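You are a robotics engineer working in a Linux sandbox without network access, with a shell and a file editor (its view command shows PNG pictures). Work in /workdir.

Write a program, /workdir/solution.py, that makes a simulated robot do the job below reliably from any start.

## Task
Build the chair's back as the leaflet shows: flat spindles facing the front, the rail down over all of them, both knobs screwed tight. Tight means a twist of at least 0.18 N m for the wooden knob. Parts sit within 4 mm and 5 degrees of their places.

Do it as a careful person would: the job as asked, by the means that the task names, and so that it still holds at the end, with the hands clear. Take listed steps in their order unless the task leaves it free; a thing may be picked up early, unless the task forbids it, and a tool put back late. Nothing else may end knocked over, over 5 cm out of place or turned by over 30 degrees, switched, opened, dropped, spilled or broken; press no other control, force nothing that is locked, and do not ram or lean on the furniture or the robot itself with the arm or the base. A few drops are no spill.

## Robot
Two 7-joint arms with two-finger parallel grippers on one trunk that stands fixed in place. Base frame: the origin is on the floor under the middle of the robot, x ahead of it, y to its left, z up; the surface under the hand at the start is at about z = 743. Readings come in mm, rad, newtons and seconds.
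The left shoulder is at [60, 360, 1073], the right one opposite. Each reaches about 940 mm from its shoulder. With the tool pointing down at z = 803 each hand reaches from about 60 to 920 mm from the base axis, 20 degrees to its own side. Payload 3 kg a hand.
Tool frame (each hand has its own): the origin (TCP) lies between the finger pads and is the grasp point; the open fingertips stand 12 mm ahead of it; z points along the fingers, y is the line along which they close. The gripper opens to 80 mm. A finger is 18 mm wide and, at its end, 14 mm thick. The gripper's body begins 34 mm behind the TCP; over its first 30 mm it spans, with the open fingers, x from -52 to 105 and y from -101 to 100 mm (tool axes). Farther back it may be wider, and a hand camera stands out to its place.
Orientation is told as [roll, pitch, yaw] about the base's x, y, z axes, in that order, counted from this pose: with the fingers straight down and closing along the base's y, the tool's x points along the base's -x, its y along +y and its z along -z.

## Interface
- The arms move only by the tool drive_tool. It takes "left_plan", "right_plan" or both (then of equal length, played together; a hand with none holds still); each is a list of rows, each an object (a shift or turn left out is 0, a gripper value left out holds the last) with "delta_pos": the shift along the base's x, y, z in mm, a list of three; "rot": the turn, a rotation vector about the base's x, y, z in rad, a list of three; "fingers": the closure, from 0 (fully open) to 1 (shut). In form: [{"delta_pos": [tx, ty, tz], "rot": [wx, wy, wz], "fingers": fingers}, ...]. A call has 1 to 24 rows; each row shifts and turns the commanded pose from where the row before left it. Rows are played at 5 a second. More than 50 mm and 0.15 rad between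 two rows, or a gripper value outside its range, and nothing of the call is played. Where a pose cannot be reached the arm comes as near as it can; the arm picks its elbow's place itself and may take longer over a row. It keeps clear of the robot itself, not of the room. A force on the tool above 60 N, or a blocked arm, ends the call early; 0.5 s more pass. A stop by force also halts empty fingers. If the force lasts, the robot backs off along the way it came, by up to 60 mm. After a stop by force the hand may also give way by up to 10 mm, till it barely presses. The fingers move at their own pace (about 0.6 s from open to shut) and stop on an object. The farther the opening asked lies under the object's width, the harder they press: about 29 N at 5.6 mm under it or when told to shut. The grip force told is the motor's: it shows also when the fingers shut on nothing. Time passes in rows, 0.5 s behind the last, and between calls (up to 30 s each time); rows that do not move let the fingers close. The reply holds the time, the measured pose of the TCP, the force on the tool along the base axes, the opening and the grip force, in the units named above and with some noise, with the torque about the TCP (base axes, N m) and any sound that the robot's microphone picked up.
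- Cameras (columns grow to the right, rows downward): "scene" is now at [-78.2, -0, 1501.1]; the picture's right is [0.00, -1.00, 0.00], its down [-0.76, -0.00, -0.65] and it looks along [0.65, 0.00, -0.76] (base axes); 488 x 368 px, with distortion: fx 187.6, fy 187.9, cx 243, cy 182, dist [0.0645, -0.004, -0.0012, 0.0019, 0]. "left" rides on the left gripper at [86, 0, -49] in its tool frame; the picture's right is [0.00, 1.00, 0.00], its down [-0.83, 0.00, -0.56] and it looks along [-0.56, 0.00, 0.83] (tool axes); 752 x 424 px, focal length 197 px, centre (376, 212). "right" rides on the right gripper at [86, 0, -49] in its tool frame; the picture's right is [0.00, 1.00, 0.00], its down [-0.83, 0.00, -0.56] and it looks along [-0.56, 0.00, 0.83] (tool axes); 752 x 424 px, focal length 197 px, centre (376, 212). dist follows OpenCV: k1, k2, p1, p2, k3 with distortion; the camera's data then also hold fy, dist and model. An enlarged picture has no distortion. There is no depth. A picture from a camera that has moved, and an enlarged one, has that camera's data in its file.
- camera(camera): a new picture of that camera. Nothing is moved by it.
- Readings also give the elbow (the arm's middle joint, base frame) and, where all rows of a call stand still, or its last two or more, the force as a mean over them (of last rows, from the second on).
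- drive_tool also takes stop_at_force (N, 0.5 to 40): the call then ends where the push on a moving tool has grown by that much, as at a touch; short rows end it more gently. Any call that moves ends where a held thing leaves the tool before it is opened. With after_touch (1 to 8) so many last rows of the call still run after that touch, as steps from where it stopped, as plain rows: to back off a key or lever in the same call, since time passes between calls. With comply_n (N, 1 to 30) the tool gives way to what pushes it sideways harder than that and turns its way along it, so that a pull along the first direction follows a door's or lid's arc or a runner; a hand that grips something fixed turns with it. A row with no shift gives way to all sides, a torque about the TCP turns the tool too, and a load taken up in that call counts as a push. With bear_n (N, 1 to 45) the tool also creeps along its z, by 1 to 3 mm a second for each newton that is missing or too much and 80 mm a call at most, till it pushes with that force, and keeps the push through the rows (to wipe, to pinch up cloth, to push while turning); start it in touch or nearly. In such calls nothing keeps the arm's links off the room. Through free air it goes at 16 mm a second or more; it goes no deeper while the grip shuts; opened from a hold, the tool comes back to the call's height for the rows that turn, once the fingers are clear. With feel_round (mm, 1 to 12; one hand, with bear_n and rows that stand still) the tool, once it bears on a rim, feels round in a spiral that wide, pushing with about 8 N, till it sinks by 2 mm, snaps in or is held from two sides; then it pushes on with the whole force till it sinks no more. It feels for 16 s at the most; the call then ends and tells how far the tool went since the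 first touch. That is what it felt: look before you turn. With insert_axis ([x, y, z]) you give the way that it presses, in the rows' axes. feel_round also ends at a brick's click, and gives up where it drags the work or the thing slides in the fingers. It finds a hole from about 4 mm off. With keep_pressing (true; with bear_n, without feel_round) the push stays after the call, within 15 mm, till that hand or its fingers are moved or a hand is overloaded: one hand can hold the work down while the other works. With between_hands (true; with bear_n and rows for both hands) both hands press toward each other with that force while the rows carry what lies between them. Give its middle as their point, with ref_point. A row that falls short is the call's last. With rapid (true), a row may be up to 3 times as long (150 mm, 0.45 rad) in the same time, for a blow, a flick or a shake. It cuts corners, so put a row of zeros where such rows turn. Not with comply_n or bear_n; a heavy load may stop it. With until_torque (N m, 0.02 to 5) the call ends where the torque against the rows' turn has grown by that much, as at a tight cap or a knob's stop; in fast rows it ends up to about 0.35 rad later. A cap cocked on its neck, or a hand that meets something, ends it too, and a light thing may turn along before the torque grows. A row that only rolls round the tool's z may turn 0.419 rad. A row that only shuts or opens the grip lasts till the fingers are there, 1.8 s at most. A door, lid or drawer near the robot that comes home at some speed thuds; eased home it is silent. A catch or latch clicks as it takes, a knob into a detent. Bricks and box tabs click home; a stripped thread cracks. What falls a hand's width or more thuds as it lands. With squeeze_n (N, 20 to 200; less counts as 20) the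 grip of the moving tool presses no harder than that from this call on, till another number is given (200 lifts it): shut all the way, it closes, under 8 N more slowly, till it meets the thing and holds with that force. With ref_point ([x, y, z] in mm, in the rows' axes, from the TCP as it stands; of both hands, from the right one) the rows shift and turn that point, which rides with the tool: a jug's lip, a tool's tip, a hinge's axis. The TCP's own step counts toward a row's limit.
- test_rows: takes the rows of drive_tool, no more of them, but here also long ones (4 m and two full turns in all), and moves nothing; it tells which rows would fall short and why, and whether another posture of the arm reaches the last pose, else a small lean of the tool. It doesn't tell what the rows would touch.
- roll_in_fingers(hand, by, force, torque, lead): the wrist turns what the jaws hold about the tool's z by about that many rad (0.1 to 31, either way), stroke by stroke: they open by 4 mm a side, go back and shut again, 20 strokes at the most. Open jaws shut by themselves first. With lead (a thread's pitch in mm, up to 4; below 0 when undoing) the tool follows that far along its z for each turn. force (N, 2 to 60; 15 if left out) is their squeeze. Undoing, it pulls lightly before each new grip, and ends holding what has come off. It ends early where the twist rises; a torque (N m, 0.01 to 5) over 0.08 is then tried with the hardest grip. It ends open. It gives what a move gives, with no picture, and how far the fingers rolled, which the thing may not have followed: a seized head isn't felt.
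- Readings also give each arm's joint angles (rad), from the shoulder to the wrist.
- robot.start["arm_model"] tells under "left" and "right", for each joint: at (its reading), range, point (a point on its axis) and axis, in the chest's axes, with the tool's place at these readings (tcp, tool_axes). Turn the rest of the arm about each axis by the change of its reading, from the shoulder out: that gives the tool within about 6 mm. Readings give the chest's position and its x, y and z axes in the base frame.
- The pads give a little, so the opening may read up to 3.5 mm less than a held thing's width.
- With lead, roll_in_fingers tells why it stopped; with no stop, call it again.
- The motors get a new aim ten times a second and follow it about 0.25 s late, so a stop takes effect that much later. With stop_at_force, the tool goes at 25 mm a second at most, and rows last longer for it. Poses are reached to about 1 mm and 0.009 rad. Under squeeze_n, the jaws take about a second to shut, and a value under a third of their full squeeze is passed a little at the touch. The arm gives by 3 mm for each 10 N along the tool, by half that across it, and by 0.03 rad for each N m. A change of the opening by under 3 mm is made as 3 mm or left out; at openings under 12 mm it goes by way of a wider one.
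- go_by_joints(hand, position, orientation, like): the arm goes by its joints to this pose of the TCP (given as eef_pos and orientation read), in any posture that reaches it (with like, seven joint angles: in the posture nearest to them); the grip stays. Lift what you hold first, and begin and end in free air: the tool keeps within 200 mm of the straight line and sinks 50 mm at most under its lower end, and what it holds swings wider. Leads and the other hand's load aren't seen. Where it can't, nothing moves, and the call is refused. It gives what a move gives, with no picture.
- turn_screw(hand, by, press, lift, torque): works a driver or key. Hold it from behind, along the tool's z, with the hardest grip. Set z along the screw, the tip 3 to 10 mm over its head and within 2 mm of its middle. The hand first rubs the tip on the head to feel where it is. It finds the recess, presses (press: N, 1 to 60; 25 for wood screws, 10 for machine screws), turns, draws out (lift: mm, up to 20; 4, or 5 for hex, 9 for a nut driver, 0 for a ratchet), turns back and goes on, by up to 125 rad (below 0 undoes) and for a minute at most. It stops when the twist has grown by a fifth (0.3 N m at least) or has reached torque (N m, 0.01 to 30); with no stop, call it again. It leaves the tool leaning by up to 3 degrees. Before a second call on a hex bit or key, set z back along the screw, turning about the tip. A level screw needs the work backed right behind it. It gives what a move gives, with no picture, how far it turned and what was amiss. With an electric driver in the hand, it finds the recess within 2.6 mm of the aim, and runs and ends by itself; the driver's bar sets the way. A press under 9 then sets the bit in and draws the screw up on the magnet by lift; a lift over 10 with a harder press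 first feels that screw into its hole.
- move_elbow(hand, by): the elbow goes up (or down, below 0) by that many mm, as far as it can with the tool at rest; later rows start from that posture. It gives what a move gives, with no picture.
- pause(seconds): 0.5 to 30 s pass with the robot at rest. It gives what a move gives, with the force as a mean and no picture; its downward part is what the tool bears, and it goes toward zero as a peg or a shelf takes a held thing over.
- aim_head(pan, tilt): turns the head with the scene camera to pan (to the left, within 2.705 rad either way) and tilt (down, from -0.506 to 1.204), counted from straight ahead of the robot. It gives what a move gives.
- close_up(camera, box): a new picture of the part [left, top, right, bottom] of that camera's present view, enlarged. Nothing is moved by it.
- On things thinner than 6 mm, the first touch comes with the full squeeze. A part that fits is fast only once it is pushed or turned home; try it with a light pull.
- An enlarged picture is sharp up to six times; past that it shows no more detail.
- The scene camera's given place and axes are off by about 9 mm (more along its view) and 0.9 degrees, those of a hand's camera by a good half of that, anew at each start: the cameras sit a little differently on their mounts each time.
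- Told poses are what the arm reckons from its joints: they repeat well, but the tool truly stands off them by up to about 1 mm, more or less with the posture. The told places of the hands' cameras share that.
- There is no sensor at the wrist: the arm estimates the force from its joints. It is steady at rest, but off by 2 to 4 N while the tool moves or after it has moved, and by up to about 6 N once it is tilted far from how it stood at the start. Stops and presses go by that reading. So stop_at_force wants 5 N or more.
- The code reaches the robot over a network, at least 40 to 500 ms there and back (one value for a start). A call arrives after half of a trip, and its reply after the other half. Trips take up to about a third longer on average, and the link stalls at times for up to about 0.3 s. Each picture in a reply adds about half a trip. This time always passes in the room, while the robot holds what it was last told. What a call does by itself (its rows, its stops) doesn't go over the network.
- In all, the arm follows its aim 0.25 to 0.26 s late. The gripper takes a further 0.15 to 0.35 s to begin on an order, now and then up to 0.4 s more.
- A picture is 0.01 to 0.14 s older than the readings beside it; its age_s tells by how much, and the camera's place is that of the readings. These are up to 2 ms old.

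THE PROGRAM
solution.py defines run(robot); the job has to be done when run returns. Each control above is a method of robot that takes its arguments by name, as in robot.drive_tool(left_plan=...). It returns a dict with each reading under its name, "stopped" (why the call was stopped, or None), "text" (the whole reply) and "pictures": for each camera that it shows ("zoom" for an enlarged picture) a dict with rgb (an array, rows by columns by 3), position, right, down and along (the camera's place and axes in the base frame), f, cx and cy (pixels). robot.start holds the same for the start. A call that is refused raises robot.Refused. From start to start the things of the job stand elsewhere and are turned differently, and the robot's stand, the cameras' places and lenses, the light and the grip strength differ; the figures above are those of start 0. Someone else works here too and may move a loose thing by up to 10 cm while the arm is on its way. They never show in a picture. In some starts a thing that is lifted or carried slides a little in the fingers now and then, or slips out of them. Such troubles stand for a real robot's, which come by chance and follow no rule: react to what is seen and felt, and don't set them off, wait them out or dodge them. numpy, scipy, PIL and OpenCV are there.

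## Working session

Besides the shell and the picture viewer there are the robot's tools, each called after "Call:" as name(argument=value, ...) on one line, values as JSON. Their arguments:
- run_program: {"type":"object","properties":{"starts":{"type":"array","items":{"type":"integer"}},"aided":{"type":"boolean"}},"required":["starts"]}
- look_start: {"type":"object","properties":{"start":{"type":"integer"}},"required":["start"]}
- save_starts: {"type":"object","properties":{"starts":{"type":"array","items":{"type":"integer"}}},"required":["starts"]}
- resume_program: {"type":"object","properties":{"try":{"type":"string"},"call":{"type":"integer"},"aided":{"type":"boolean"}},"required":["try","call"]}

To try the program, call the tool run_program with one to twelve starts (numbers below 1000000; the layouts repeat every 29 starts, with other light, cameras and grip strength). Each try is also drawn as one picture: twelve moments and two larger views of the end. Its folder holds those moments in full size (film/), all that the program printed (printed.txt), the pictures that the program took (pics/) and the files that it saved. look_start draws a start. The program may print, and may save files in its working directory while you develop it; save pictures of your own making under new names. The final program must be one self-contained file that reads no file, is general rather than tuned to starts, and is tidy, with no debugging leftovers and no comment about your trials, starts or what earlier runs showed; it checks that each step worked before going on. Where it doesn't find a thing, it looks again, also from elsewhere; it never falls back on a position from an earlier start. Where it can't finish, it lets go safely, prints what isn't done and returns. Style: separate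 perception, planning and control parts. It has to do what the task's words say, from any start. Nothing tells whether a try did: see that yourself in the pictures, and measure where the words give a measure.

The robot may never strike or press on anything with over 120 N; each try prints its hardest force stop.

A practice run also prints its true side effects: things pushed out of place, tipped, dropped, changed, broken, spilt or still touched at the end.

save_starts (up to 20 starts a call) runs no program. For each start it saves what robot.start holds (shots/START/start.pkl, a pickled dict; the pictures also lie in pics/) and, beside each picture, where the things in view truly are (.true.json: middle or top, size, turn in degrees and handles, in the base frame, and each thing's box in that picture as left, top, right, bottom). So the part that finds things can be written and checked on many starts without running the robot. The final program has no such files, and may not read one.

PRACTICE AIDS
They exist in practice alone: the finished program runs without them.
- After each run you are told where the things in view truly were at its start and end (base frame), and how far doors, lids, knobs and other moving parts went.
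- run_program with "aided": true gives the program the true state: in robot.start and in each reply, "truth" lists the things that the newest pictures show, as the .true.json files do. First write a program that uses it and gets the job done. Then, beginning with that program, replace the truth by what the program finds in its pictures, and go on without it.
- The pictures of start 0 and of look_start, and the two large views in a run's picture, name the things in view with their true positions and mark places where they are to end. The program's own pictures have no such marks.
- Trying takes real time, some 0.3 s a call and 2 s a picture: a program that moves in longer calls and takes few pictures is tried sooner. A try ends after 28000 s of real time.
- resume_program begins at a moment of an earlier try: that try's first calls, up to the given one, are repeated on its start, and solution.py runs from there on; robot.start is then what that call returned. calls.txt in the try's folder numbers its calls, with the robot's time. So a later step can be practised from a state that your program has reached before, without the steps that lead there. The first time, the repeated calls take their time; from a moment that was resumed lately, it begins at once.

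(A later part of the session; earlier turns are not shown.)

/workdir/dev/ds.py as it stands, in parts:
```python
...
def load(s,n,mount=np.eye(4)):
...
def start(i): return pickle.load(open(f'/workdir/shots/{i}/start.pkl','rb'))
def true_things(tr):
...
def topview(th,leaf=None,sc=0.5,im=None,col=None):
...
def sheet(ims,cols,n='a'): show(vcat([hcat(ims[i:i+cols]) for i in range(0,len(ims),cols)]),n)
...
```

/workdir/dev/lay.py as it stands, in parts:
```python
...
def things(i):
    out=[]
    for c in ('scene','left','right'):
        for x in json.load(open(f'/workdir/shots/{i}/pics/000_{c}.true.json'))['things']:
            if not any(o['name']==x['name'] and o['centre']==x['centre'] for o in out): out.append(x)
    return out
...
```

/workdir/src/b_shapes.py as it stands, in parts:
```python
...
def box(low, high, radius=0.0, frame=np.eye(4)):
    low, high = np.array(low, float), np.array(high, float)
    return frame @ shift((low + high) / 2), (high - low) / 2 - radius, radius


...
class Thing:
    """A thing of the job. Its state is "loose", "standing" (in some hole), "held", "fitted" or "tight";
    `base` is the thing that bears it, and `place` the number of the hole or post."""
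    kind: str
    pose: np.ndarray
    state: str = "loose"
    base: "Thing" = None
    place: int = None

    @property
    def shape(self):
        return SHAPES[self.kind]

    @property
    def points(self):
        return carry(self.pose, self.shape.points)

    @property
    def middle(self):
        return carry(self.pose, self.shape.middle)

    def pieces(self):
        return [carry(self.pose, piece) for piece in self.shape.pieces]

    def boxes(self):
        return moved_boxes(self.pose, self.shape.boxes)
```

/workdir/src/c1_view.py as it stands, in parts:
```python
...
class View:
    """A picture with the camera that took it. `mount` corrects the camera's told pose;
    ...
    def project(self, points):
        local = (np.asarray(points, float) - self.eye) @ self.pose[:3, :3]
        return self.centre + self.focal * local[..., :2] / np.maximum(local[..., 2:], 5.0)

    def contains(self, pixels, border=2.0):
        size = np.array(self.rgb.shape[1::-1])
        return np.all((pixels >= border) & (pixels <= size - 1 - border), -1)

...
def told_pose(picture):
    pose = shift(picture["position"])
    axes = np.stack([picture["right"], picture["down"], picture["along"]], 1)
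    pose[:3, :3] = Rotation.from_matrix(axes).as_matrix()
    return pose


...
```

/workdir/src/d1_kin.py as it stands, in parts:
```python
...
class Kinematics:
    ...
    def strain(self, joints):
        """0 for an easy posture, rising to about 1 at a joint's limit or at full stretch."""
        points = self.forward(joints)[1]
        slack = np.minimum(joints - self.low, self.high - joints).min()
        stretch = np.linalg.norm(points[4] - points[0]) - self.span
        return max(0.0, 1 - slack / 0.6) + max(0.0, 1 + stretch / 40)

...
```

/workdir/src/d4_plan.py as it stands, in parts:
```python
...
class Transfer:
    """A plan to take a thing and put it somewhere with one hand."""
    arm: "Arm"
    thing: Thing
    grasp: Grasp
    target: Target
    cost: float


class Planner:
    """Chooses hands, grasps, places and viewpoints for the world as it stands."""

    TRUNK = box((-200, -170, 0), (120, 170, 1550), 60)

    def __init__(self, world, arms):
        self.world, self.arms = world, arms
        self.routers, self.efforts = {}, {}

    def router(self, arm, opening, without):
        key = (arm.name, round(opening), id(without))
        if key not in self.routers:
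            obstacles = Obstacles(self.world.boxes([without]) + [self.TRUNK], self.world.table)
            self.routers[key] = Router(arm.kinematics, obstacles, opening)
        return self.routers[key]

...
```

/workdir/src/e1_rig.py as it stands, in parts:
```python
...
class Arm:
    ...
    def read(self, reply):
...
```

```bash
cd /workdir && cat dev/ds.py dev/f2.py dev/par.sh dev/e7.py dev/p1.py dev/p5.py dev/lay.py; ls runs
```

```text
import sys,glob,pickle,time
for f in sorted(glob.glob('/workdir/src/*.py')): exec(compile(open(f).read(),f,'exec'))
np.set_printoptions(suppress=True,precision=2,linewidth=200)
RUNS={int(d.split('start')[1]):d for d in glob.glob('/workdir/runs/01[01]_start*')}
def load(s,n,mount=np.eye(4)):
    d=pickle.load(open((RUNS[s] if s in RUNS else s)+'/'+n+'.pkl','rb'))
    cam=d.get('camera') or ('scene' if 'scene' in n else 'left' if ('left' in n or n[:4] in('rail','knob')) else 'right')
    bl=d['blinds']
    if 'camera' not in d:
        F=d['told']@turn(0.596*EX); F[:3,3]=0
        bl=[box(carry(inverse(F),p).min(0),carry(inverse(F),p).max(0),0,F) for p in bl]
    v=View(cam,d['told'],d['focal'],d['centre'],cv2.imdecode(d['jpg'],1),mount[cam] if isinstance(mount,dict) else d.get('mount',mount),bl); v.d=d
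    return v
def truth(s): return pickle.load(open(RUNS[s]+'/truth.pkl','rb'))
def hcat(ims):
    h=max(i.shape[0] for i in ims)
    return np.hstack([np.pad(i,((0,h-i.shape[0]),(0,2),(0,0))) for i in ims])
def vcat(ims):
    w=max(i.shape[1] for i in ims)
    return np.vstack([np.pad(i,((0,2),(0,w-i.shape[1]),(0,0))) for i in ims])
def show(im,n='a',w=None):
    if w and im.shape[1]>w: im=cv2.resize(im,None,fx=w/im.shape[1],fy=w/im.shape[1],interpolation=cv2.INTER_AREA)
    cv2.imwrite(f'/workdir/view/{n}.png',im[...,::-1] if im.ndim==3 else im)
def fitw(im,w): return cv2.resize(im,None,fx=w/im.shape[1],fy=w/im.shape[1],interpolation=cv2.INTER_AREA)
def grey(a,lo,hi): return np.repeat((np.clip((np.nan_to_num(a)-lo)/(hi-lo),0,1)*255).astype(np.uint8)[...,None],3,-1)
def start(i): return pickle.load(open(f'/workdir/shots/{i}/start.pkl','rb'))
def true_things(tr):
    out=[]; leaf=None
    for x in tr:
        c=np.array(x['centre'],float); yaw=np.radians(x['yaw']); z0=x['foot_top_z'][0]; n=x['name']
        if n=='chair seat': out.append(Thing('seat',upright([*c[:2],z0+34],yaw)@shift(0,149.5,0)))
        elif n=='top rail': out.append(Thing('rail',upright([*c[:2],z0],yaw)@shift(0,27,0)))
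        elif n=='wooden knob': out.append(Thing('knob',upright([*c[:2],z0],0)))
        elif n=='spindle block': out.append(Thing('block',upright([*c[:2],z0+35],yaw+(np.pi/2 if x['size'][0]<100 else 0))))
        elif 'spindle' in n:
            if x['tilt']<20: out.append(Thing(n.split()[0],upright([*c[:2],z0],yaw),'standing'))
            else: out.append(Thing(n.split()[0],upright(c,yaw)@turn(np.pi/2*EX)@shift(0,0,-94.5)))
        elif n=='leaflet': leaf=box(-np.array(x['size'])/2,np.array(x['size'])/2,0,upright(c,yaw))
    return out,leaf
def topview(th,leaf=None,sc=0.5,im=None,col=None):
    if im is None: im=np.full((int(1000*sc),int(1400*sc),3),255,np.uint8)
    px=lambda P:np.int32(np.c_[(700-P[:,1])*sc,(1150-P[:,0])*sc]*16)
    for t in th:
        for p in t.pieces(): cv2.polylines(im,[cv2.convexHull(px(p))],True,col or ((200,0,0) if t.state=='loose' and t.kind in('flat','round') else (0,0,0)),1,cv2.LINE_AA,4)
    if leaf: cv2.polylines(im,[cv2.convexHull(px(carry(leaf[0],corners(-leaf[1],leaf[1]))))],True,(0,0,200),1,cv2.LINE_AA,4)
    for s in (1,-1): cv2.polylines(im,[px(ring(800,0,90)+(60,360*s,0))],True,(0,160,0),1,cv2.LINE_AA,4)
    return im

def draw(v,things,others=(),sc=1):
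    im=np.ascontiguousarray(np.clip(v.rgb,0,255).astype(np.uint8))
    if sc!=1: im=cv2.resize(im,None,fx=sc,fy=sc,interpolation=cv2.INTER_CUBIC if sc>1 else cv2.INTER_AREA)
    for t in things:
        o=outline_of(t,v,others)
        if not o: continue
        off,cl=o.nearest_edges(3.5*o.tolerance()); ok=(cl>.22)&(abs(off)<1.3*o.tolerance())
        for p,k in zip((v.project(o.points)+.5)*sc-.5,ok): cv2.circle(im,tuple(int(x*16) for x in p),14,(0,255,0) if k else (255,0,255),-1,cv2.LINE_AA,4)
    return im if v.camera=='scene' else np.ascontiguousarray(im[::-1,::-1])
def boxfit(im,w,h):
    k=min(w/im.shape[1],h/im.shape[0]); return cv2.resize(im,None,fx=k,fy=k,interpolation=cv2.INTER_AREA)
def sheet(ims,cols,n='a'): show(vcat([hcat(ims[i:i+cols]) for i in range(0,len(ims),cols)]),n)
def pp(T): return np.r_[T[:3,3],np.degrees(yaw_and_lean(T)[0]),np.degrees(tilt_of(T))]
def rect(v,o,ex,ey,xs,ys):
    X,Y=np.meshgrid(xs,ys); return np.clip(read_at(v.rgb,v.project(o+X[...,None]*ex+Y[...,None]*ey)),0,255).astype(np.uint8)
def gridded(v,o,ex,ey,xr,yr,st,g=10,gamma=1):
    xs=np.arange(xr[0],xr[1],st); ys=np.arange(yr[1],yr[0],-st)
    im=np.ascontiguousarray((255*(rect(v,o,ex,ey,xs,ys)/255)**gamma).astype(np.uint8)); ov=im.copy()
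    X=range(int(np.ceil(xr[0]/g))*g,int(xr[1]),g); Y=range(int(np.ceil(yr[0]/g))*g,int(yr[1]),g)
    for x in X: ov[:,min(len(xs)-1,int(round((x-xr[0])/st)))]=(0,255,0)
    for y in Y: ov[min(len(ys)-1,int(round((yr[1]-y)/st)))]=(0,255,0)
    im=cv2.addWeighted(im,.75,ov,.25,0)
    for x in X: cv2.putText(im,str(x),(int((x-xr[0])/st),10),0,.35,(255,255,0))
    for y in Y: cv2.putText(im,str(y),(0,int((yr[1]-y)/st)),0,.35,(255,255,0))
    return im
exec(open('/workdir/dev/ds.py').read())
import os; sys.path.insert(0,'dev'); from lay import things
def world_of(i,flip=0):
    th,leaf=true_things(things(i)); w=World(); w.things=th; w.seat=w.every('seat')[0]; w.clutter=[]
    if leaf:
        F,h,_=leaf; w.clutter=[(F@shift(0,0,hh/2-h[2]),np.array([h[0]-d,h[1]-d,hh/2]),0) for d,hh in ((0,70),(25,150),(55,280))]
    sp=[t for t in th if t.state=='standing']
    if not w.every('block'):
        r=w.every('round'); th.append(Thing('block',upright(r[3].pose[:3,3]+25*EZ,bearing(r[3].middle-r[0].middle))))
    b=w.every('block')[0]
    for t in sp: t.base=b; t.place=int(round(carry(inverse(b.pose),t.middle)[0]/48))+3
    for t in w.every('flat','loose'):
        t.pose=resting('flat',WAYS_UP['flat'][i%29==24],(*t.middle[:2],w.table),0); t.pose=resting('flat',WAYS_UP['flat'][i%29==24],(*t.middle[:2],w.table),np.radians([x for x in things(i) if x['tilt']>20][0]['yaw'])-np.pi/2*(i%29!=24)+flip*np.pi-bearing(t.pose[:3,2]))
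    return w
C={}
_f=Router.is_free
def is_free(self,*a):
    r=_f(self,*a); C['free' if r else 'blk']=C.get('free' if r else 'blk',0)+1; C['R']=self; return r
Router.is_free=is_free
_g=Kinematics.follow
def follow(self,*a):
    r=_g(self,*a); C['fol']=C.get('fol',0)+(r is not None); return r
Kinematics.follow=follow
def desc(T): y,l=yaw_and_lean(T@FINGERS_DOWN); return str(np.r_[T[:3,3],np.degrees([y,*l])].round().astype(int))
def move(pl,arm,goal,op,log):
    C.clear(); p=pl.route(arm,goal,op)
    if p is None:
        R=C.pop('R',None)
        if os.environ.get('V'): log.append('\n   '+str((arm.name,bool(arm.held),dict(C),desc(arm.aim),desc(goal),str(arm.joints),R and str(np.r_[R.hand_clearance(arm.aim),R.hand_clearance(goal)])))+'\n')
    if p is None: log.append('NOROUTE'); arm.joints=(pl.router(arm,op,None).postures(goal) or [arm.joints])[0]
    else: arm.joints=arm.kinematics.follow(p,arm.joints)[-1]
    arm.aim=arm.pose=goal
if __name__=='__main__':
  for i in map(int,sys.argv[2:]):
    w=world_of(i,int(sys.argv[1])); arms=[Arm(h,start(i)) for h in HANDS]; log=[]; t0=time.time()
    for kind in ('flat','round','rail','knob'):
        while w.every(kind,'loose','standing'):
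            pl=Planner(w,arms); t=pl.next_transfer(w.every(kind,'loose','standing'))
            if not t:
                log.append(kind.upper()+'!!'); x=w.every(kind,'loose','standing')[0]; g=w.places_for(x)[0]; x.pose,x.state,x.base,x.place=g.pose,g.state,g.base,g.place; continue
            x=t.thing; take=t.grasp.tool_at(x.pose)
            if t.cost>1.5 or x.state=='loose' or t.target.state!='fitted': log.append('%s%s%s%s>%s%s:%.1f'%(kind[:2],'_%d'%inverse(t.grasp.grip)[2,3] if x.state=='loose' and kind=='flat' else '',t.arm.name[0].upper(),'p%.0f'%(10*tilt_of(take@FINGERS_DOWN)) if tilt_of(take@FINGERS_DOWN)>.1 else '',t.target.state[0] if t.target.state!='fitted' else '',t.target.place if t.target.place is not None else '',t.cost))
            move(pl,t.arm,raised(take,rise_over(x)),t.grasp.opening,log); t.arm.held,t.arm.grasp=x,t.grasp; t.arm.aim=raised(take,45)
            move(pl,t.arm,raised(t.grasp.tool_at(t.target.pose),t.target.hover),t.grasp.width,log); t.arm.held=None; t.arm.aim=raised(t.grasp.tool_at(t.target.pose),50)
            g=t.target; x.pose,x.state,x.base,x.place=g.pose,g.state,g.base,g.place
    for k in w.every('knob'):
        r=Planner(w,arms).screwing_pose(k); log.append('sc%s%.1f'%(r[1].name[0].upper(),r[0]) if r else 'SCREW!!')
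    print(i,'%.0fs'%(time.time()-t0),*log,flush=True)
#!/bin/bash
# par.sh script firstargs -- runs on even/odd layouts
export OMP_NUM_THREADS=1 OPENBLAS_NUM_THREADS=1
timeout 560 python3 "$@" $(seq 0 2 28) > /tmp/a.txt 2>&1 & timeout 560 python3 "$@" $(seq 1 2 28) > /tmp/b.txt 2>&1; wait; cat /tmp/a.txt /tmp/b.txt | sort -n -s
import pickle,time
def save(name,v,**kw):
    pickle.dump(dict(told=v.told,focal=v.focal,centre=v.centre,jpg=cv2.imencode('.png',v.rgb)[1],blinds=v.blinds,**kw),open(name+'.pkl','wb'))
def run(robot):
    t0=time.time()
    rig=Rig(robot); L,R=rig.arms['left'],rig.arms['right']
    def go(goals,openings=None):
        paths={}
        for a,g in goals.items():
            r=Router(a.kinematics,Obstacles([box((100,-900,700),(1100,900,985))] if g[2,3]>1040 else [],743),80)
            p=r.route(a.aim,a.joints,g)
            if p is None: print('no route',a.name,g[:3,3].round()); continue
            paths[a]=p
        if not paths: return False
        s=rig.drive(paths,openings)
        for a in paths:
            d=gap_between(a.pose,goals[a])
            if s or d[0]>2 or d[1]>.02 or abs(a.joints[2])>.8: print(a.name,s,np.round(d,3),a.joints)
        return True
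    park={a:tool_pose([440,SIDE[a.name]*320,1250],0) for a in (L,R)}
    go(park)
    tr=[]
    for c in ('scene','left','right'):
        for x in robot.camera(camera=c)['truth']:
            if x not in tr: tr.append(x)
    pickle.dump(tr,open('truth.pkl','wb'))
    save('s_scene',rig.photograph('scene',corners((260,-640,743),(980,700,743)),0,2))
    for h in HANDS: save('s_'+h,rig.photograph_box(h,(100,0),(652,300),4))
    seat=[x for x in tr if x['name']=='chair seat'][0]
    S=upright(seat['centre'][:2]+[seat['foot_top_z'][0]+34],np.radians(seat['yaw']))@shift(0,149.5,0)
    T=S[:3,3]; H=carry(S,HOLES)
    for i,(dy,pitch,roll,z,back) in enumerate([(0,-0.25,0,1150,100),(1.0,0,0.0,1090,100),(0,0.5,0,1120,40),(-1.2,0,0,1090,0),(-0.4,0.1,0.5,1130,60),(0.3,0.1,-0.5,1130,140)]):
        goals={}
        for a in (L,R):
            s=SIDE[a.name]
            p=np.array([np.clip(T[0]-back,360,600),T[1]+s*200,z])
            if s*p[1]<20: p[0]=min(p[0],480)
            az=bearing(T-p)
            az=-s*min(-s*az,1.6)
            goals[a]=tool_pose(p,az+s*dy,pitch,s*roll)
        go(goals)
        for h in HANDS: save(f'c_{h}{i}',rig.photograph(h,H,25,1))
    print('t',robot.pause(seconds=0.5)['clock'],time.time()-t0)
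    go({a:tool_pose([480,SIDE[a.name]*300,1120],0) for a in (L,R)},{L:60,R:32})
    fl=[x for x in tr if x['name']=='flat spindle']; ro=[x for x in tr if x['name']=='round spindle']
    kn=[x for x in tr if x['name']=='wooden knob']; ra=[x for x in tr if x['name']=='top rail'][0]
    st=[x for x in fl if x['tilt']<20]; ly=[x for x in fl if x['tilt']>20]
    RP=upright(ra['centre'][:2]+[ra['foot_top_z'][0]],np.radians(ra['yaw']))@shift(0,27,0)
    left=[(tool_pose(RP[:3,3]+170*EZ,wrap(np.radians(ra['yaw']),np.pi)),carry(RP,SHAPES['rail'].points),'rail',4)]
    left+=[(tool_pose(np.array(k['centre'])+60*EZ,0,p),k['centre']+corners(-15*np.ones(3),15*np.ones(3)),'knob%d'%j,1) for j,(k,p) in enumerate(zip(kn,(0,0.4)))]
    right=[]
    for j,x in enumerate([ro[0],st[-1]]):
        c=np.array(x['centre']); right.append((tool_pose(c+135*EZ,np.radians(x['yaw'])+np.pi-0.8*(j==0)),[c-95*EZ,c+95*EZ],'sp%d'%j,2))
    if ly:
        c=np.array(ly[0]['centre']); d=c-R.kinematics.shoulder; az=bearing(d); dist=np.linalg.norm(d[:2])
        right.append((tool_pose(c+270*EZ-max(0,dist-740)*unit(d*(1,1,0)),az),c+ring(100),'lying',4))
    else: right.append(right[-1])
    for l,r in zip(left,right):
        go({L:l[0],R:r[0]})
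        save(l[2],rig.photograph('left',l[1],20,l[3]),tool=L.pose); save(r[2],rig.photograph('right',r[1],20,r[3]),tool=R.pose)
    print('t',robot.pause(seconds=0.5)['clock'],time.time()-t0,time.strftime('%H:%M:%S'))
exec(open('/workdir/dev/ds.py').read())
cal={}
for s in sorted(RUNS):
    th,_=true_things(truth(s)); seat=[t for t in th if t.kind=='seat'][0]; P0=seat.pose
    vs=[load(s,n) for n in ['s_scene','s_left','s_right']+[f'c_{h}{i}' for h in HANDS for i in range(6)]]
    m,r=calibrate(seat,[Sighting(v,fit(seat,[v],Play(seat.pose,(9,9,7),(.012,.012,.02)))) for v in vs]); cal[s]=(m,seat.pose); print(round(r,2),end=' ')
pickle.dump(cal,open('dev/cal.pkl','wb'))
exec(open('/workdir/dev/ds.py').read())
cal=pickle.load(open('dev/cal.pkl','rb')); ims=[]
for s,(m,P) in cal.items():
    DBG=[]
    t0=time.time(); s0=find_seat([load(s,n) for n in ('s_scene','s_left','s_right')],743); T=[time.time()-t0]
    vs=[load(s,n,m) for n in ('s_scene','s_left','s_right')]; known=[Thing('seat',P)]; tz=P[2,3]-34
    for k in ('block','rail','knob','knob','flat'):
        t0=time.time(); t=find(k,vs,tz,known); T.append(time.time()-t0)
        if t: known.append(t)
        if t and k=='block': t0=time.time(); known+=find_in_block(t,vs,known); T.append(time.time()-t0)
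    cl=find_clutter(vs,tz,known)
    th,leaf=true_things(truth(s)); er=[]
    for t in th:
        c=[k for k in known if k.kind==t.kind]; k=min(c,key=lambda k:np.linalg.norm(k.middle-t.middle),default=None)
        er.append(t.kind[0]+('%.0f'%np.linalg.norm(k.middle-t.middle) if k else '-')+('(%.0f)'%np.degrees(wrap(bearing(k.pose[:3,0])-bearing(t.pose[:3,0]),np.pi)) if k and t.kind=='flat' and t.state!='loose' else ''))
    print(s,pp(inverse(P)@s0.pose)[:4].round(),len(known),*er,np.array(DBG),round(sum(T),1))
    im=topview(known,leaf,.33)
    for b in cl:
        c=box_corners(*b); cv2.rectangle(im,*[(int((700-p[1])*.33),int((1150-p[0])*.33)) for p in (c[0],c[-1])],(255,int(280-2*b[1][2]),0),1)
    ims.append(im)
print(np.array(T)); sheet(ims,4)
import json
def things(i):
    out=[]
    for c in ('scene','left','right'):
        for x in json.load(open(f'/workdir/shots/{i}/pics/000_{c}.true.json'))['things']:
            if not any(o['name']==x['name'] and o['centre']==x['centre'] for o in out): out.append(x)
    return out
if __name__=='__main__':
  for i in range(29):
    t=things(i)
    d={}
    for x in t: d.setdefault(x['name'],[]).append(x)
    f=lambda x:"(%d,%d,%d)"%(x['centre'][0],x['centre'][1],x['yaw'])
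    print(i,'z',d['chair seat'][0]['foot_top_z'][0],'seat',f(d['chair seat'][0]),'rail',*[f(x) for x in d.get('top rail',[])],'kn',*[f(x) for x in d.get('wooden knob',[])],'blk',*[f(x) for x in d.get('spindle block',[])],'leaf',*[f(x) for x in d.get('leaflet',[])],len(d['round spindle']),len(d['flat spindle']),'lying',[(x['name'][0],f(x)) for x in t if 'spindle' in x['name'] and x['tilt']>20], [x['yaw'] for x in d['flat spindle'] if x['tilt']<20])
  sz={}
  for i in range(29):
    for x in things(i): sz.setdefault(x['name'],{}).setdefault((tuple(x['size']),x['tilt']),set()).add(i)
  for k,v in sz.items(): print(k,{a:len(b) for a,b in v.items()})
003_start0
004_start0
005_start0
006_start0
007_start0
008_start0
010_start24
010_start9
011_start15
011_start30
011_start31
011_start36
011_start41
011_start45
011_start48
011_start52
011_start62
011_start64
011_start80
011_start97
```

View /workdir/start0/pics/000_scene.png

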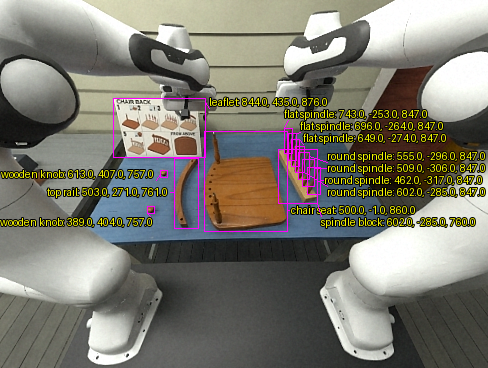

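```bash
cd /workdir && cat > dev/t1.py <<'EOF'
__name__='x'
import sys; sys.modules['x']=sys.modules['__main__']
exec(open('/workdir/dev/f2.py').read())
ims=[]
for i in range(29):
    th,leaf=true_things(things(i)); im=topview(th,leaf,.23); cv2.putText(im,str(i),(5,20),0,.6,(0,0,255),2); ims.append(im)
sheet(ims,6)
EOF
python3 dev/t1.py; python3 dev/lay.py | head -29
```

```text
0 z 743.0 seat (500,-1,5) rail (503,271,2) kn (389,404,12) (613,407,-67) blk (602,-285,13) leaf (844,435,-90) 4 3 lying [] [-101.0, -77.0, -53.0]
1 z 743.0 seat (617,-65,-95) rail (643,241,-1) kn (569,361,-80) (702,333,-90) blk (690,-368,7) leaf 4 3 lying [] [-107.0, -83.0, -59.0]
2 z 732.0 seat (425,-68,-4) rail (418,201,-3) kn (331,290,40) (504,350,-85) blk (396,-366,-1) leaf (801,345,-90) 4 3 lying [('f', '(625,-449,-64)')] [-115.0, -91.0]
3 z 743.0 seat (476,17,6) rail (479,282,-2) kn (372,407,14) (514,372,-88) blk (475,-238,7) leaf (800,414,-88) 4 3 lying [('f', '(785,-240,-177)')] [-107.0, -83.0]
4 z 737.0 seat (467,-48,-94) rail (567,248,-8) kn (360,364,165) (595,371,-106) blk (459,-328,-9) leaf (898,328,-96) 4 3 lying [('f', '(694,-346,-5)')] [-123.0, -99.0]
5 z 744.0 seat (620,-131,-7) rail (609,130,-7) kn (458,273,139) (727,241,-161) blk (508,-381,-2) leaf 4 3 lying [('f', '(755,-482,-174)')] [-116.0, -92.0]
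6 z 748.0 seat (573,116,-176) rail (469,370,10) kn (383,459,6) (481,485,-84) blk (500,-218,-6) leaf 4 3 lying [('f', '(761,-190,27)')] [-120.0, -96.0]
7 z 735.0 seat (602,31,-83) rail (566,323,2) kn (419,410,124) (552,466,-98) blk (592,-300,14) leaf (877,446,-85) 4 3 lying [('f', '(708,-332,118)')] [-100.0, -76.0]
8 z 742.0 seat (537,-31,-85) rail (512,242,4) kn (392,347,-81) (520,358,-52) blk (552,-354,6) leaf (877,374,-83) 4 3 lying [('f', '(818,-294,-155)')] [-108.0, -84.0]
9 z 734.0 seat (527,176,-179) rail (528,511,170) kn (542,660,-93) (514,611,-96) blk leaf 4 3 lying [('f', '(838,31,44)')] [-125.0, -101.0]
10 z 749.0 seat (606,68,178) rail (622,336,-6) kn (510,453,150) (630,470,-89) blk (532,-213,-1) leaf 4 3 lying [('f', '(770,-276,-5)')] [-115.0, -91.0]
11 z 739.0 seat (484,-150,-98) rail (532,137,-3) kn (427,243,29) (625,249,-63) blk (484,-460,-3) leaf 4 3 lying [('f', '(758,-418,41)')] [-117.0, -93.0]
12 z 741.0 seat (448,-39,90) rail (430,237,2) kn (374,369,-90) (491,413,-25) blk (427,-311,4) leaf (793,367,-89) 4 3 lying [('f', '(634,-304,170)')] [-110.0, -86.0]
13 z 731.0 seat (485,-6,-87) rail (480,296,7) kn (347,367,-101) (541,387,-104) blk (504,-280,6) leaf (799,439,-86) 4 3 lying [('f', '(754,-315,149)')] [-108.0, -84.0]
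14 z 746.0 seat (477,-70,-84) rail (473,221,6) kn (420,294,-60) (550,321,-98) blk (518,-356,14) leaf (802,349,-83) 4 3 lying [('f', '(754,-296,-148)')] [-100.0, -76.0]
15 z 745.0 seat (604,-90,-93) rail (613,191,-6) kn (564,310,-69) (663,275,61) blk (570,-448,-20) leaf 4 3 lying [] [-134.0, -110.0, -86.0]
16 z 737.0 seat (659,-115,8) rail (534,209,-3) kn (486,306,-105) (598,341,-75) blk leaf 4 3 lying [] [-110.0, -86.0, -62.0]
17 z 735.0 seat (542,-56,-88) rail (537,235,-1) kn (417,322,-168) (642,355,-61) blk (550,-402,-16) leaf (878,297,-88) 4 3 lying [('f', '(803,-338,-2)')] [-130.0, -106.0]
18 z 747.0 seat (459,-136,-87) rail (502,170,8) kn (431,286,103) (566,299,-125) blk (467,-429,13) leaf (834,231,-86) 4 3 lying [('f', '(807,-288,-178)')] [-101.0, -77.0]
19 z 748.0 seat (754,-23,176) rail (572,253,-4) kn (529,431,100) (653,374,-82) blk (510,-273,-8) leaf (931,383,-96) 4 3 lying [] [-122.0, -98.0, -74.0]
20 z 739.0 seat (482,-108,-5) rail (475,211,-2) kn (383,301,-71) (594,304,-110) blk (454,-422,0) leaf (824,297,-100) 4 3 lying [] [-114.0, -90.0, -66.0]
21 z 744.0 seat (557,-15,169) rail (494,297,3) kn (363,424,-91) (480,415,-126) blk (521,-318,14) leaf (873,406,-93) 4 3 lying [] [-100.0, -76.0, -52.0]
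22 z 744.0 seat (543,-8,0) rail (521,245,6) kn (343,333,150) (416,352,-80) blk (543,-371,19) leaf (850,388,-85) 4 3 lying [('f', '(837,-210,0)')] [-95.0, -71.0]
23 z 747.0 seat (534,-135,93) rail (592,157,-2) kn (409,260,-115) (613,240,-87) blk (520,-444,-4) leaf (918,233,-89) 4 3 lying [('f', '(855,-315,23)')] [-118.0, -94.0]
24 z 737.0 seat (623,-184,176) rail (462,119,-10) kn (450,262,-119) (639,263,-120) blk (382,-420,-9) leaf 4 3 lying [('f', '(577,-510,56)')] [-123.0, -99.0]
25 z 743.0 seat (500,-17,-176) rail (535,297,-6) kn (435,419,-116) (605,427,-27) blk (515,-309,0) leaf 4 3 lying [] [-114.0, -90.0, -66.0]
26 z 738.0 seat (597,-72,174) rail (573,224,-13) kn (439,375,-177) (496,333,-68) blk (472,-316,2) leaf 4 3 lying [('f', '(711,-391,91)')] [-112.0, -88.0]
27 z 742.0 seat (606,-138,179) rail (533,174,-2) kn (416,284,78) (617,293,57) blk (527,-410,-6) leaf 4 3 lying [] [-120.0, -96.0, -72.0]
28 z 747.0 seat (531,71,-86) rail (486,341,6) kn (312,436,-36) (486,457,-74) blk (525,-291,-13) leaf 4 3 lying [('f', '(735,-263,174)')] [-127.0, -103.0]
```

View /workdir/view/a.png

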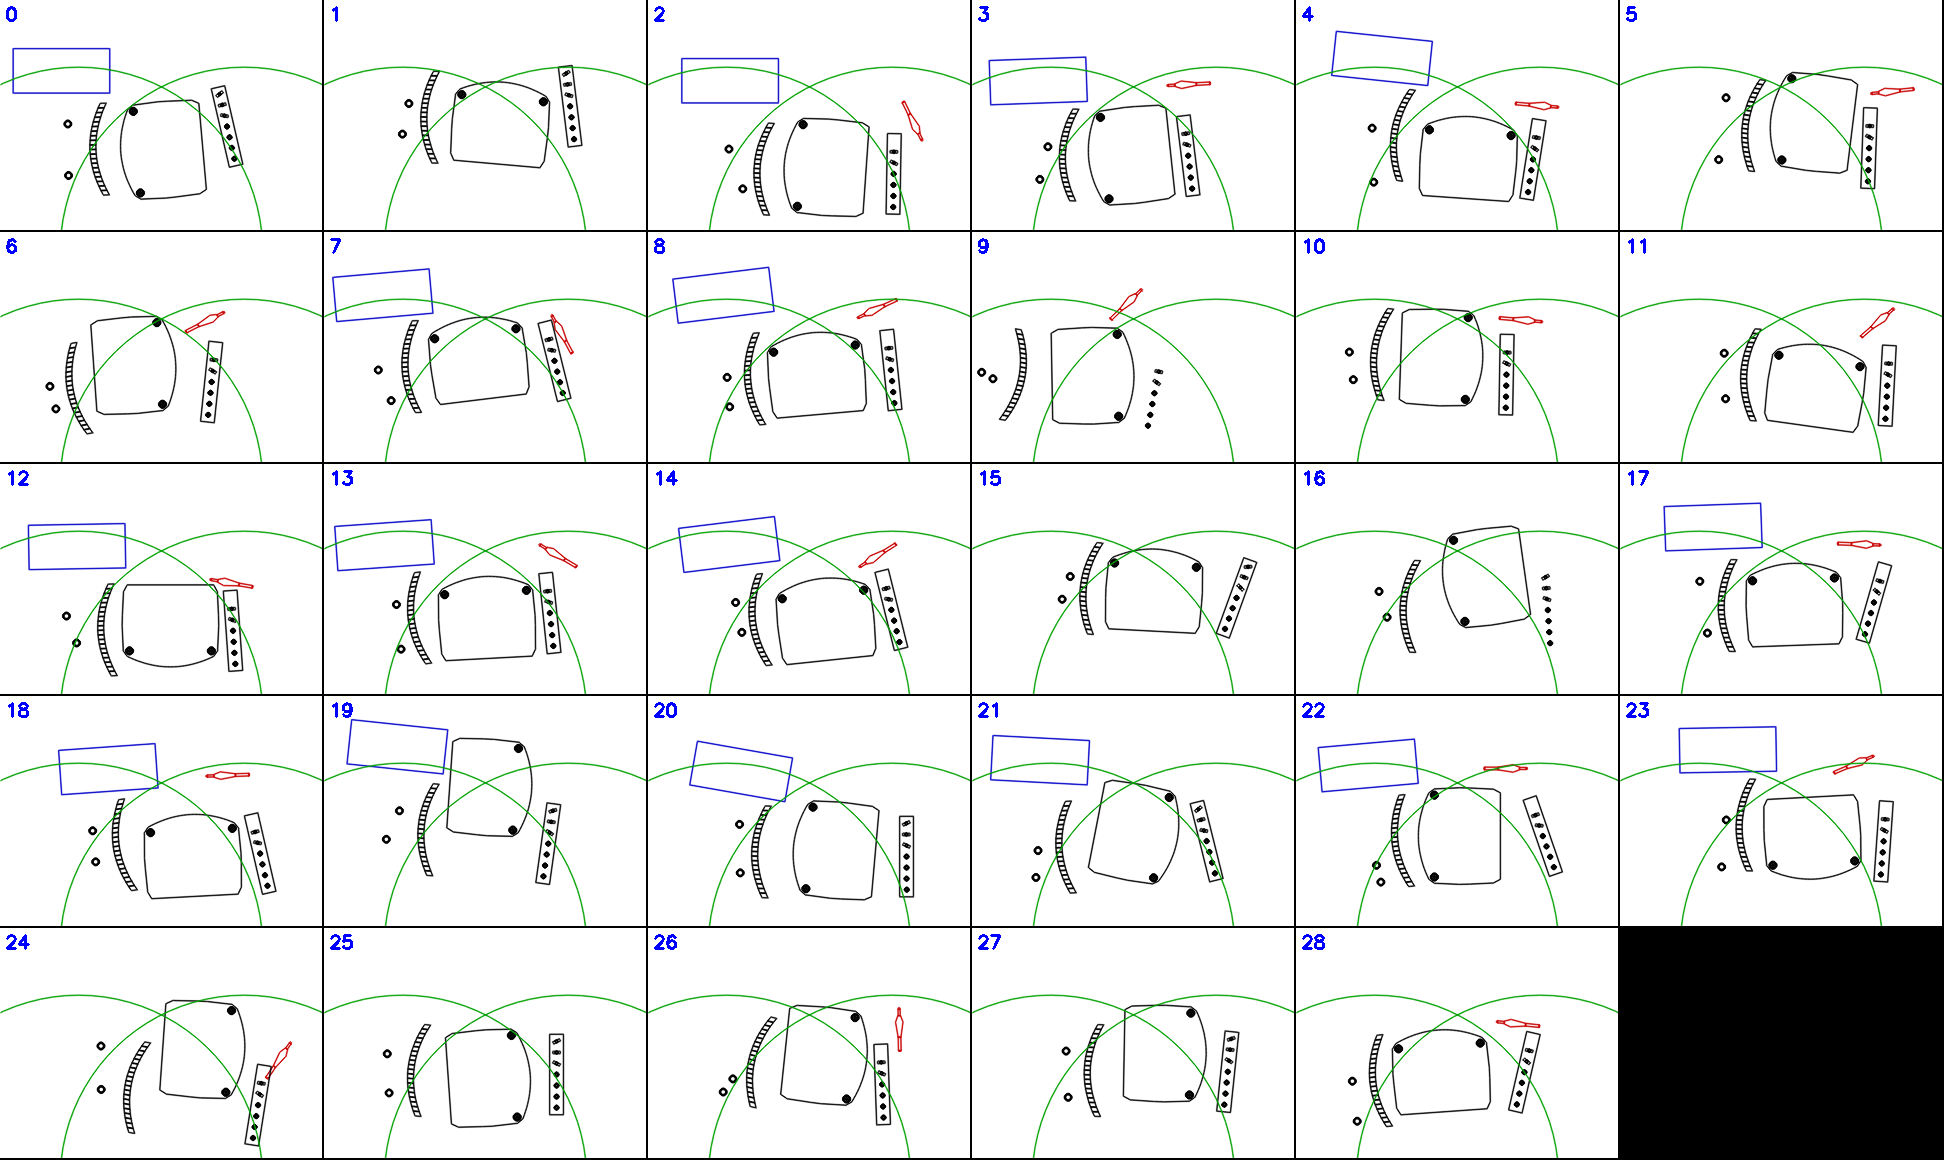

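```bash
cd /workdir && ls runs/011_start97 runs/011_start97/film | head -60; python3 - <<'EOF'
import pickle,numpy as np
s=pickle.load(open('/workdir/shots/0/start.pkl','rb'))
print(s.keys()); 
for h in ('left','right'):
    m=s['arm_model'][h]; print(h,{k:np.round(v,2).tolist() if not isinstance(v,str) else v for k,v in m.items()})
EOF
python3 -c "
import cv2,glob,numpy as np
f=sorted(glob.glob('/workdir/runs/011_start97/film/*'))
ims=[cv2.resize(cv2.imread(x),(640,480)) for x in (f[1],f[-2],f[-1])]
cv2.imwrite('/workdir/view/a.png',np.hstack(ims))"
```

```text
runs/011_start97:
c_left0.pkl
c_left1.pkl
c_left2.pkl
c_left3.pkl
c_left4.pkl
c_left5.pkl
c_right0.pkl
c_right1.pkl
c_right2.pkl
c_right3.pkl
c_right4.pkl
c_right5.pkl
calls.txt
film
film.png
knob0.pkl
knob1.pkl
lying.pkl
pics
printed.txt
rail.pkl
s_left.pkl
s_right.pkl
s_scene.pkl
solution.py
sp0.pkl
sp1.pkl
truth.pkl

runs/011_start97/film:
00_0s.png
01_2s.png
02_2s.png
03_9s.png
04_16s.png
05_23s.png
06_23s.png
07_29s.png
08_34s.png
09_41s.png
10_41s.png
11_43s.png
dict_keys(['stopped', 'text', 'clock', 'left_eef_pos', 'left_orientation', 'left_wrist_force', 'left_torque', 'left_opening', 'left_finger_force', 'left_joint angles', 'left_elbow', 'right_eef_pos', 'right_orientation', 'right_wrist_force', 'right_torque', 'right_opening', 'right_finger_force', 'right_joint angles', 'right_elbow', 'chest position', 'chest axes', 'head pan, tilt', 'pictures', 'arm_model'])Traceback (most recent call last):
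  File "<stdin>", line 5, in <module>
    return _wrapfunc(a, 'round', decimals=decimals, out=out)
    return _wrapit(obj, method, *args, **kwds)
    result = getattr(arr, method)(*args, **kwds)
numpy._core._exceptions._UFuncOutputCastingError: Cannot cast ufunc 'multiply' output from dtype('float64') to dtype('bool') with casting rule 'same_kind'
```

View /workdir/view/a.png

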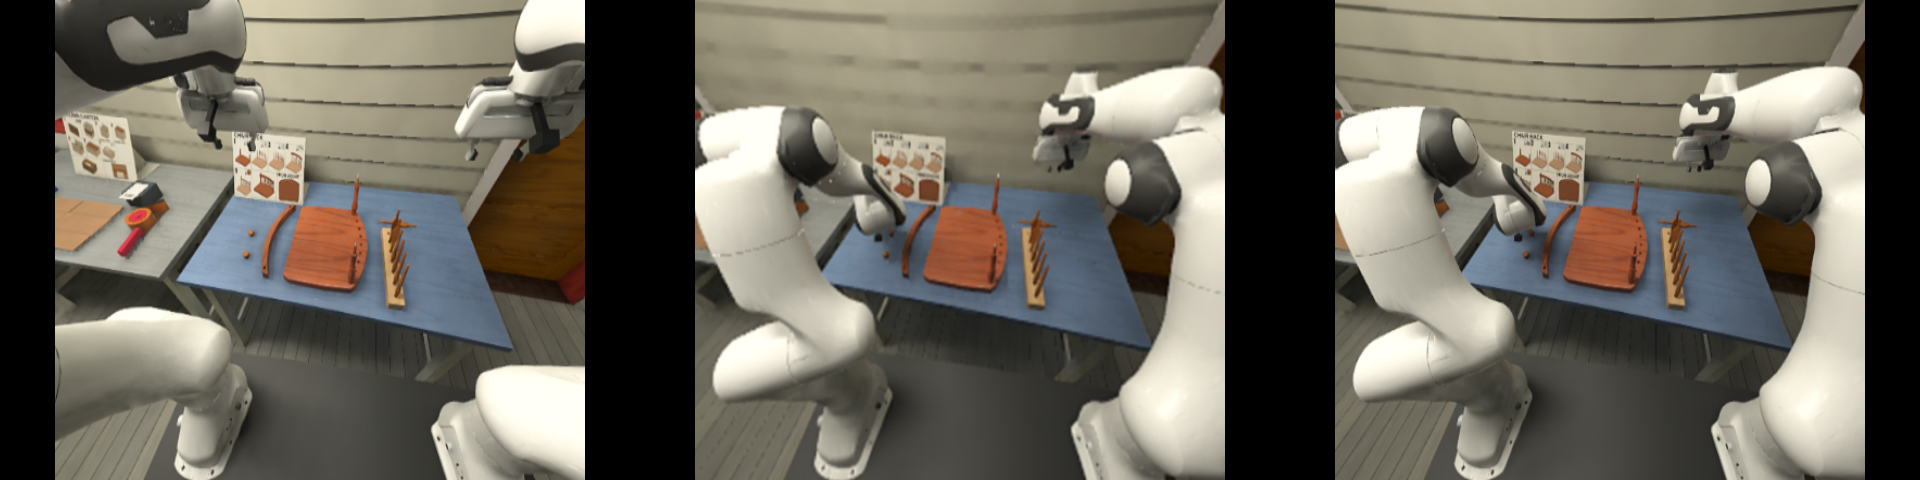

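```bash
cd /workdir && python3 - <<'EOF'
import re,pickle,numpy as np
def sub(f,a,b,n=1):
    s=open(f).read(); assert a in s,(f,a); open(f,'w').write(s.replace(a,b) if n==0 else s.replace(a,b,n))
sub('src/b_shapes.py','base: "Thing" = None','base: object = None')
sub('src/d4_plan.py','arm: "Arm"','arm: object')
sub('src/d4_plan.py','TRUNK = box((-200, -170, 0), (120, 170, 1550), 60)','MAST = box((-200, -70, 0), (-40, 70, 1560), 30)')
sub('src/d4_plan.py','self.TRUNK','self.MAST',0)
s=pickle.load(open('/workdir/shots/0/start.pkl','rb'))
m=s['arm_model']['right']
for k,v in m.items(): print(k,v)
EOF
cat > dev/ed.py <<'EOF'
def sub(f,a,b,n=1):
    f='/workdir/'+f if '/' in f else __import__('glob').glob('/workdir/src/'+f+'*')[0]
    s=open(f).read(); assert a in s,(f,a); assert n!=1 or s.count(a)==1,('many',f,a); open(f,'w').write(s.replace(a,b))
EOF
time bash dev/par.sh dev/f2.py 0
```

```text
at [0.13579, 0.0843, 0.08395, 1.91114, -0.00768, 1.14703, 0.22183]
range [[-2.86234, 2.86234], [-1.72788, 1.72788], [-2.86234, 2.86234], [0.10472, 3.03687], [-2.86234, 2.86234], [-0.57596, 3.12414], [-3.64774, 2.07694]]
point [[60.0, -360.0, 0.0], [60.0, -360.0, 0.0], [86.4, -356.4, 314.9], [166.6, -338.5, 308.0], [541.2, -254.4, 225.0], [541.2, -254.4, 225.0], [627.0, -235.0, 118.0]]
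axis [[0.0, 0.0, 1.0], [-0.1353, 0.9908, 0.0], [0.0835, 0.0114, 0.9964], [-0.2176, 0.976, 0.0071], [0.8888, 0.2011, -0.4117], [-0.2206, 0.9754, 0.0001], [-0.0005, 0.0, -1.0]]
slides [False, False, False, False, False, False, False]
tcp [626.9, -235.0, 18.0]
tool_axes [[-1.0, -0.0007, 0.0005], [-0.0007, 1.0, 0.0], [-0.0005, 0.0, -1.0]]
0 6s raL>0:0.6 knL>1:0.0 knLp5>0:1.8 scR0.1 scL0.1
1 7s raL>l:3.1 raRp2>0:0.5 knL>0:0.0 knLp5>1:3.6 scR0.1 scL0.1
2 11s fl_170Rp6>1:2.7 NOROUTE roLp3>0:1.6 raR>0:0.2 knR>1:0.0 knLp3>0:1.2 scL0.1 scR0.3
3 9s fl_170R>3:0.3 roL>0:1.5 raLp2>0:0.9 knL>1:0.4 knLp5>0:2.1 scR0.1 scL0.1
4 9s fl_171R>3:1.0 NOROUTE raL>0:0.1 knL>0:0.0 knRp3>1:0.7 scR0.1 scR0.1
5 6s fl_170Rp3>3:0.7 raL>0:0.1 knR>0:0.0 knLp5>1:1.8 scL0.1 SCREW!!
6 6s fl_171Rp3>3:1.4 raL>0:1.2 knL>1:0.6 knLp3>0:2.0 scL1.6 scL0.1
7 32s FLAT!! raL>0:0.4 knL>0:0.0 knLp5>1:1.8 scR0.1 scL0.1
8 13s fl_170Rp3>3:2.1 NOROUTE NOROUTE raL>0:0.4 knL>0:0.3 knRp3>1:0.7 scR0.1 scL0.1
9 5s FLAT!! raL>0:0.2 knL>0:0.1 knL>1:0.6 scL0.1 scR0.1
10 6s fl_171Rp3>3:0.9 raL>0:0.4 knL>1:0.0 knLp5>0:1.7 SCREW!! scL0.1
11 9s fl_171R>3:1.6 NOROUTE roR>6:1.5 raR>0:0.3 knL>0:0.0 knR>1:0.0 scR0.1 scL0.1
12 18s fl_25R>l:4.8 fl_171L>1:0.2 raRp2>0:1.3 knL>0:0.6 knRp3>1:1.5 scR0.1 scL0.1
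13 7s fl_171R>s6:3.8 raL>0:0.9 knL>0:0.1 knRp3>1:0.7 scR0.1 scL0.1
14 32s fl_171Rp6>s5:5.2 raR>0:0.3 knR>0:0.0 knLp3>1:0.7 scL0.1 scR0.1
15 8s raRp2>0:2.7 knL>0:0.0 knRp5>1:2.8 scR0.1 scL0.1
16 9s raL>0:0.2 knL>0:0.0 knLp5>1:1.7 SCREW!! scL0.1
17 8s fl_170R>3:1.7 NOROUTE raL>0:0.2 knL>0:0.0 knRp3>1:0.7 scR0.1 scL0.1
18 11s fl_95Rp6>5:3.9 roR>4:1.6 roLp6>6:1.6 raR>0:0.3 knR>0:0.0 knLp5>1:1.8 scL0.1 scR0.1
19 22s roRp5>0:1.7 NOROUTE raRp3>0:4.8 knL>1:0.0 knL>l:6.1 knRp5>0:3.4 SCREW!! scL0.1
20 8s roLp6>0:1.5 raR>0:0.3 knL>1:0.0 knR>0:0.2 scR0.3 scL0.1
21 10s raL>0:1.0 knL>1:0.7 knLp5>0:2.4 scR0.1 scL0.1
22 12s fl_171R>3:2.0 NOROUTE raL>0:0.3 knR>0:0.0 knRp3>1:1.4 scR0.1 scL0.1
23 21s fl_49Rp3>l:6.3 fl_171Lp6>1:1.5 NOROUTE roRp5>0:2.0 raL>0:1.5 knR>1:0.0 knLp3>0:0.7 scR0.1 scR1.0
24 16s fl_171Rp3>5:1.8 roR>0:2.0 roLp6>4:2.0 NOROUTE roRp3>2:2.2 roLp3>6:2.2 raR>0:0.4 knL>1:0.0 knR>0:0.0 scR0.1 scL0.1
25 9s raL>0:0.4 knL>1:0.0 knLp3>0:1.5 scR0.1 scL0.1
26 14s fl_171R>3:1.0 NOROUTE raLp2>0:1.1 knL>1:0.6 knRp3>0:2.4 scR0.1 scL0.1
27 10s NOROUTE raR>0:0.4 knL>1:0.0 knR>0:0.0 scR0.1 scL0.1
28 12s fl_170R>s6:4.8 raL>0:0.8 knL>0:0.6 knRp5>1:2.6 scR0.1 scL0.1
real	3m3.288s
user	5m43.388s
sys	0m0.200s
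```

```bash
cd /workdir && python3 - <<'EOF'
exec(open('dev/ed.py').read())
sub('d1','''        return max(0.0, 1 - slack / 0.6) + max(0.0, 1 + stretch / 40)''','''        twist = max(0.0, abs(joints[4]) - 1.7)
        return max(0.0, 1 - slack / 0.45) + max(0.0, 1 + stretch / 40) + twist''')
EOF
export OMP_NUM_THREADS=1; (V=1 python3 dev/f2.py 0 2 4 8 11 17 19 > /tmp/a.txt & V=1 python3 dev/f2.py 0 22 23 24 26 27 > /tmp/b.txt; wait; cat /tmp/a.txt /tmp/b.txt)
cat > dev/t2.py <<'EOF'
__name__='x'
exec(open('/workdir/dev/f2.py').read())
ims=[]
for i in (2,7,9,12,13,14,23,24):
    s=start(i); c=[x for x in things(i) if x['tilt']>20][0]['centre']
    best_=None
    for cam in ('right','left'):
        p=s['pictures'][cam]; v=View(cam,told_pose(p),p['f'],(p['cx'],p['cy']),p['rgb']); u=v.project(c)
        if v.contains(u,10): break
    im=cv2.getRectSubPix(p['rgb'],(150,150),tuple(map(float,u)))[::-1,::-1]
    im=cv2.resize(im,(400,400),interpolation=cv2.INTER_CUBIC); cv2.putText(im,str(i),(5,20),0,.6,(255,255,0),2); ims.append(im)
sheet(ims,4)
EOF
python3 dev/t2.py
```

```text
2 9s fl_123Rp3>1:1.3 raR>0:0.2 knR>0:0.0 knL>1:0.0 scR0.1 scL0.1
4 9s fl_171R>3:2.1 
   ('right', False, {'fol': 1, 'blk': 112, 'free': 57}, '[609 -58 968 176   0  90   0]', '[ 554 -343  974  -24    0    0    0]', '[ 0.65  0.36  0.05  2.29 -2.32  1.23 -0.37]', '[27.33 29.87]')
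 NOROUTE raL>0:0.1 knL>0:0.0 knRp3>1:0.7 scR0.1 scR0.1
8 8s fl_170Rp3>s4:4.7 raL>0:0.2 knL>0:0.0 knRp3>1:0.7 scR0.1 scL0.1
11 9s fl_95Rp5>5:4.4 raR>0:0.3 knL>0:0.0 knR>1:0.0 scR0.1 scL0.1
17 9s fl_170R>s6:4.0 raL>0:0.2 knL>0:0.0 knR>1:0.7 scR0.1 scL0.1
19 22s roRp6>0:1.6 
   ('left', True, {'fol': 1, 'blk': 182, 'free': 39}, '[ 368 -252  980  -83    0  -16    0]', '[ 700 -167  976  -49    0  -16    0]', '[ 0.9   0.39  0.21  1.86  0.04  0.64 -0.39]', '[19.2 16.2]')
 NOROUTE raRp3>0:4.3 knL>1:0.0 knL>l:6.0 knRp5>0:3.4 SCREW!! scL0.1
22 9s fl_170R>s0:4.7 raL>0:0.1 knR>0:0.0 knLp3>1:1.2 scR0.1 scL0.1
23 18s fl_49Rp3>l:6.5 fl_170Lp3>1:1.9 
   ('left', True, {'fol': 1, 'blk': 207, 'free': 40}, '[ 610 -198  840   63    0   16    0]', '[ 391 -231  969 -177    0  106    0]', '[0.7  0.9  0.05 1.13 0.26 1.05 1.71]', '[40.  16.5]')
 NOROUTE raL>0:1.5 knR>1:0.0 knLp3>0:0.7 scR0.1 scR0.7
24 15s fl_171Rp3>5:1.5 roRp6>0:1.7 roLp6>4:2.0 
   ('left', True, {'fol': 1, 'blk': 268, 'free': 21}, '[ 239 -398  969  -84    0  -32    0]', '[ 569 -328  965  -49    0  -32    0]', '[ 1.05  0.63  0.32  1.65 -0.23  0.35 -0.01]', '[19.2 16.2]')
 NOROUTE roRp6>2:2.0 roLp3>6:2.2 raR>0:0.4 knL>1:0.0 knR>0:0.0 scR0.1 scL0.1
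26 10s fl_171R>3:0.9 
   ('left', True, {'fol': 1, 'blk': 244, 'free': 45}, '[ 424 -318  970  -73    0  -16    0]', '[ 625 -223  966  -36    0  -16    0]', '[ 1.06  0.65  0.01  1.46  0.07  0.76 -0.25]', '[19.2 16.2]')
 NOROUTE raLp2>0:1.1 knL>1:0.1 knRp3>0:1.9 scR0.1 scL0.1
27 7s raR>0:0.4 knL>1:0.0 knR>0:0.0 scR0.1 scL0.1
```

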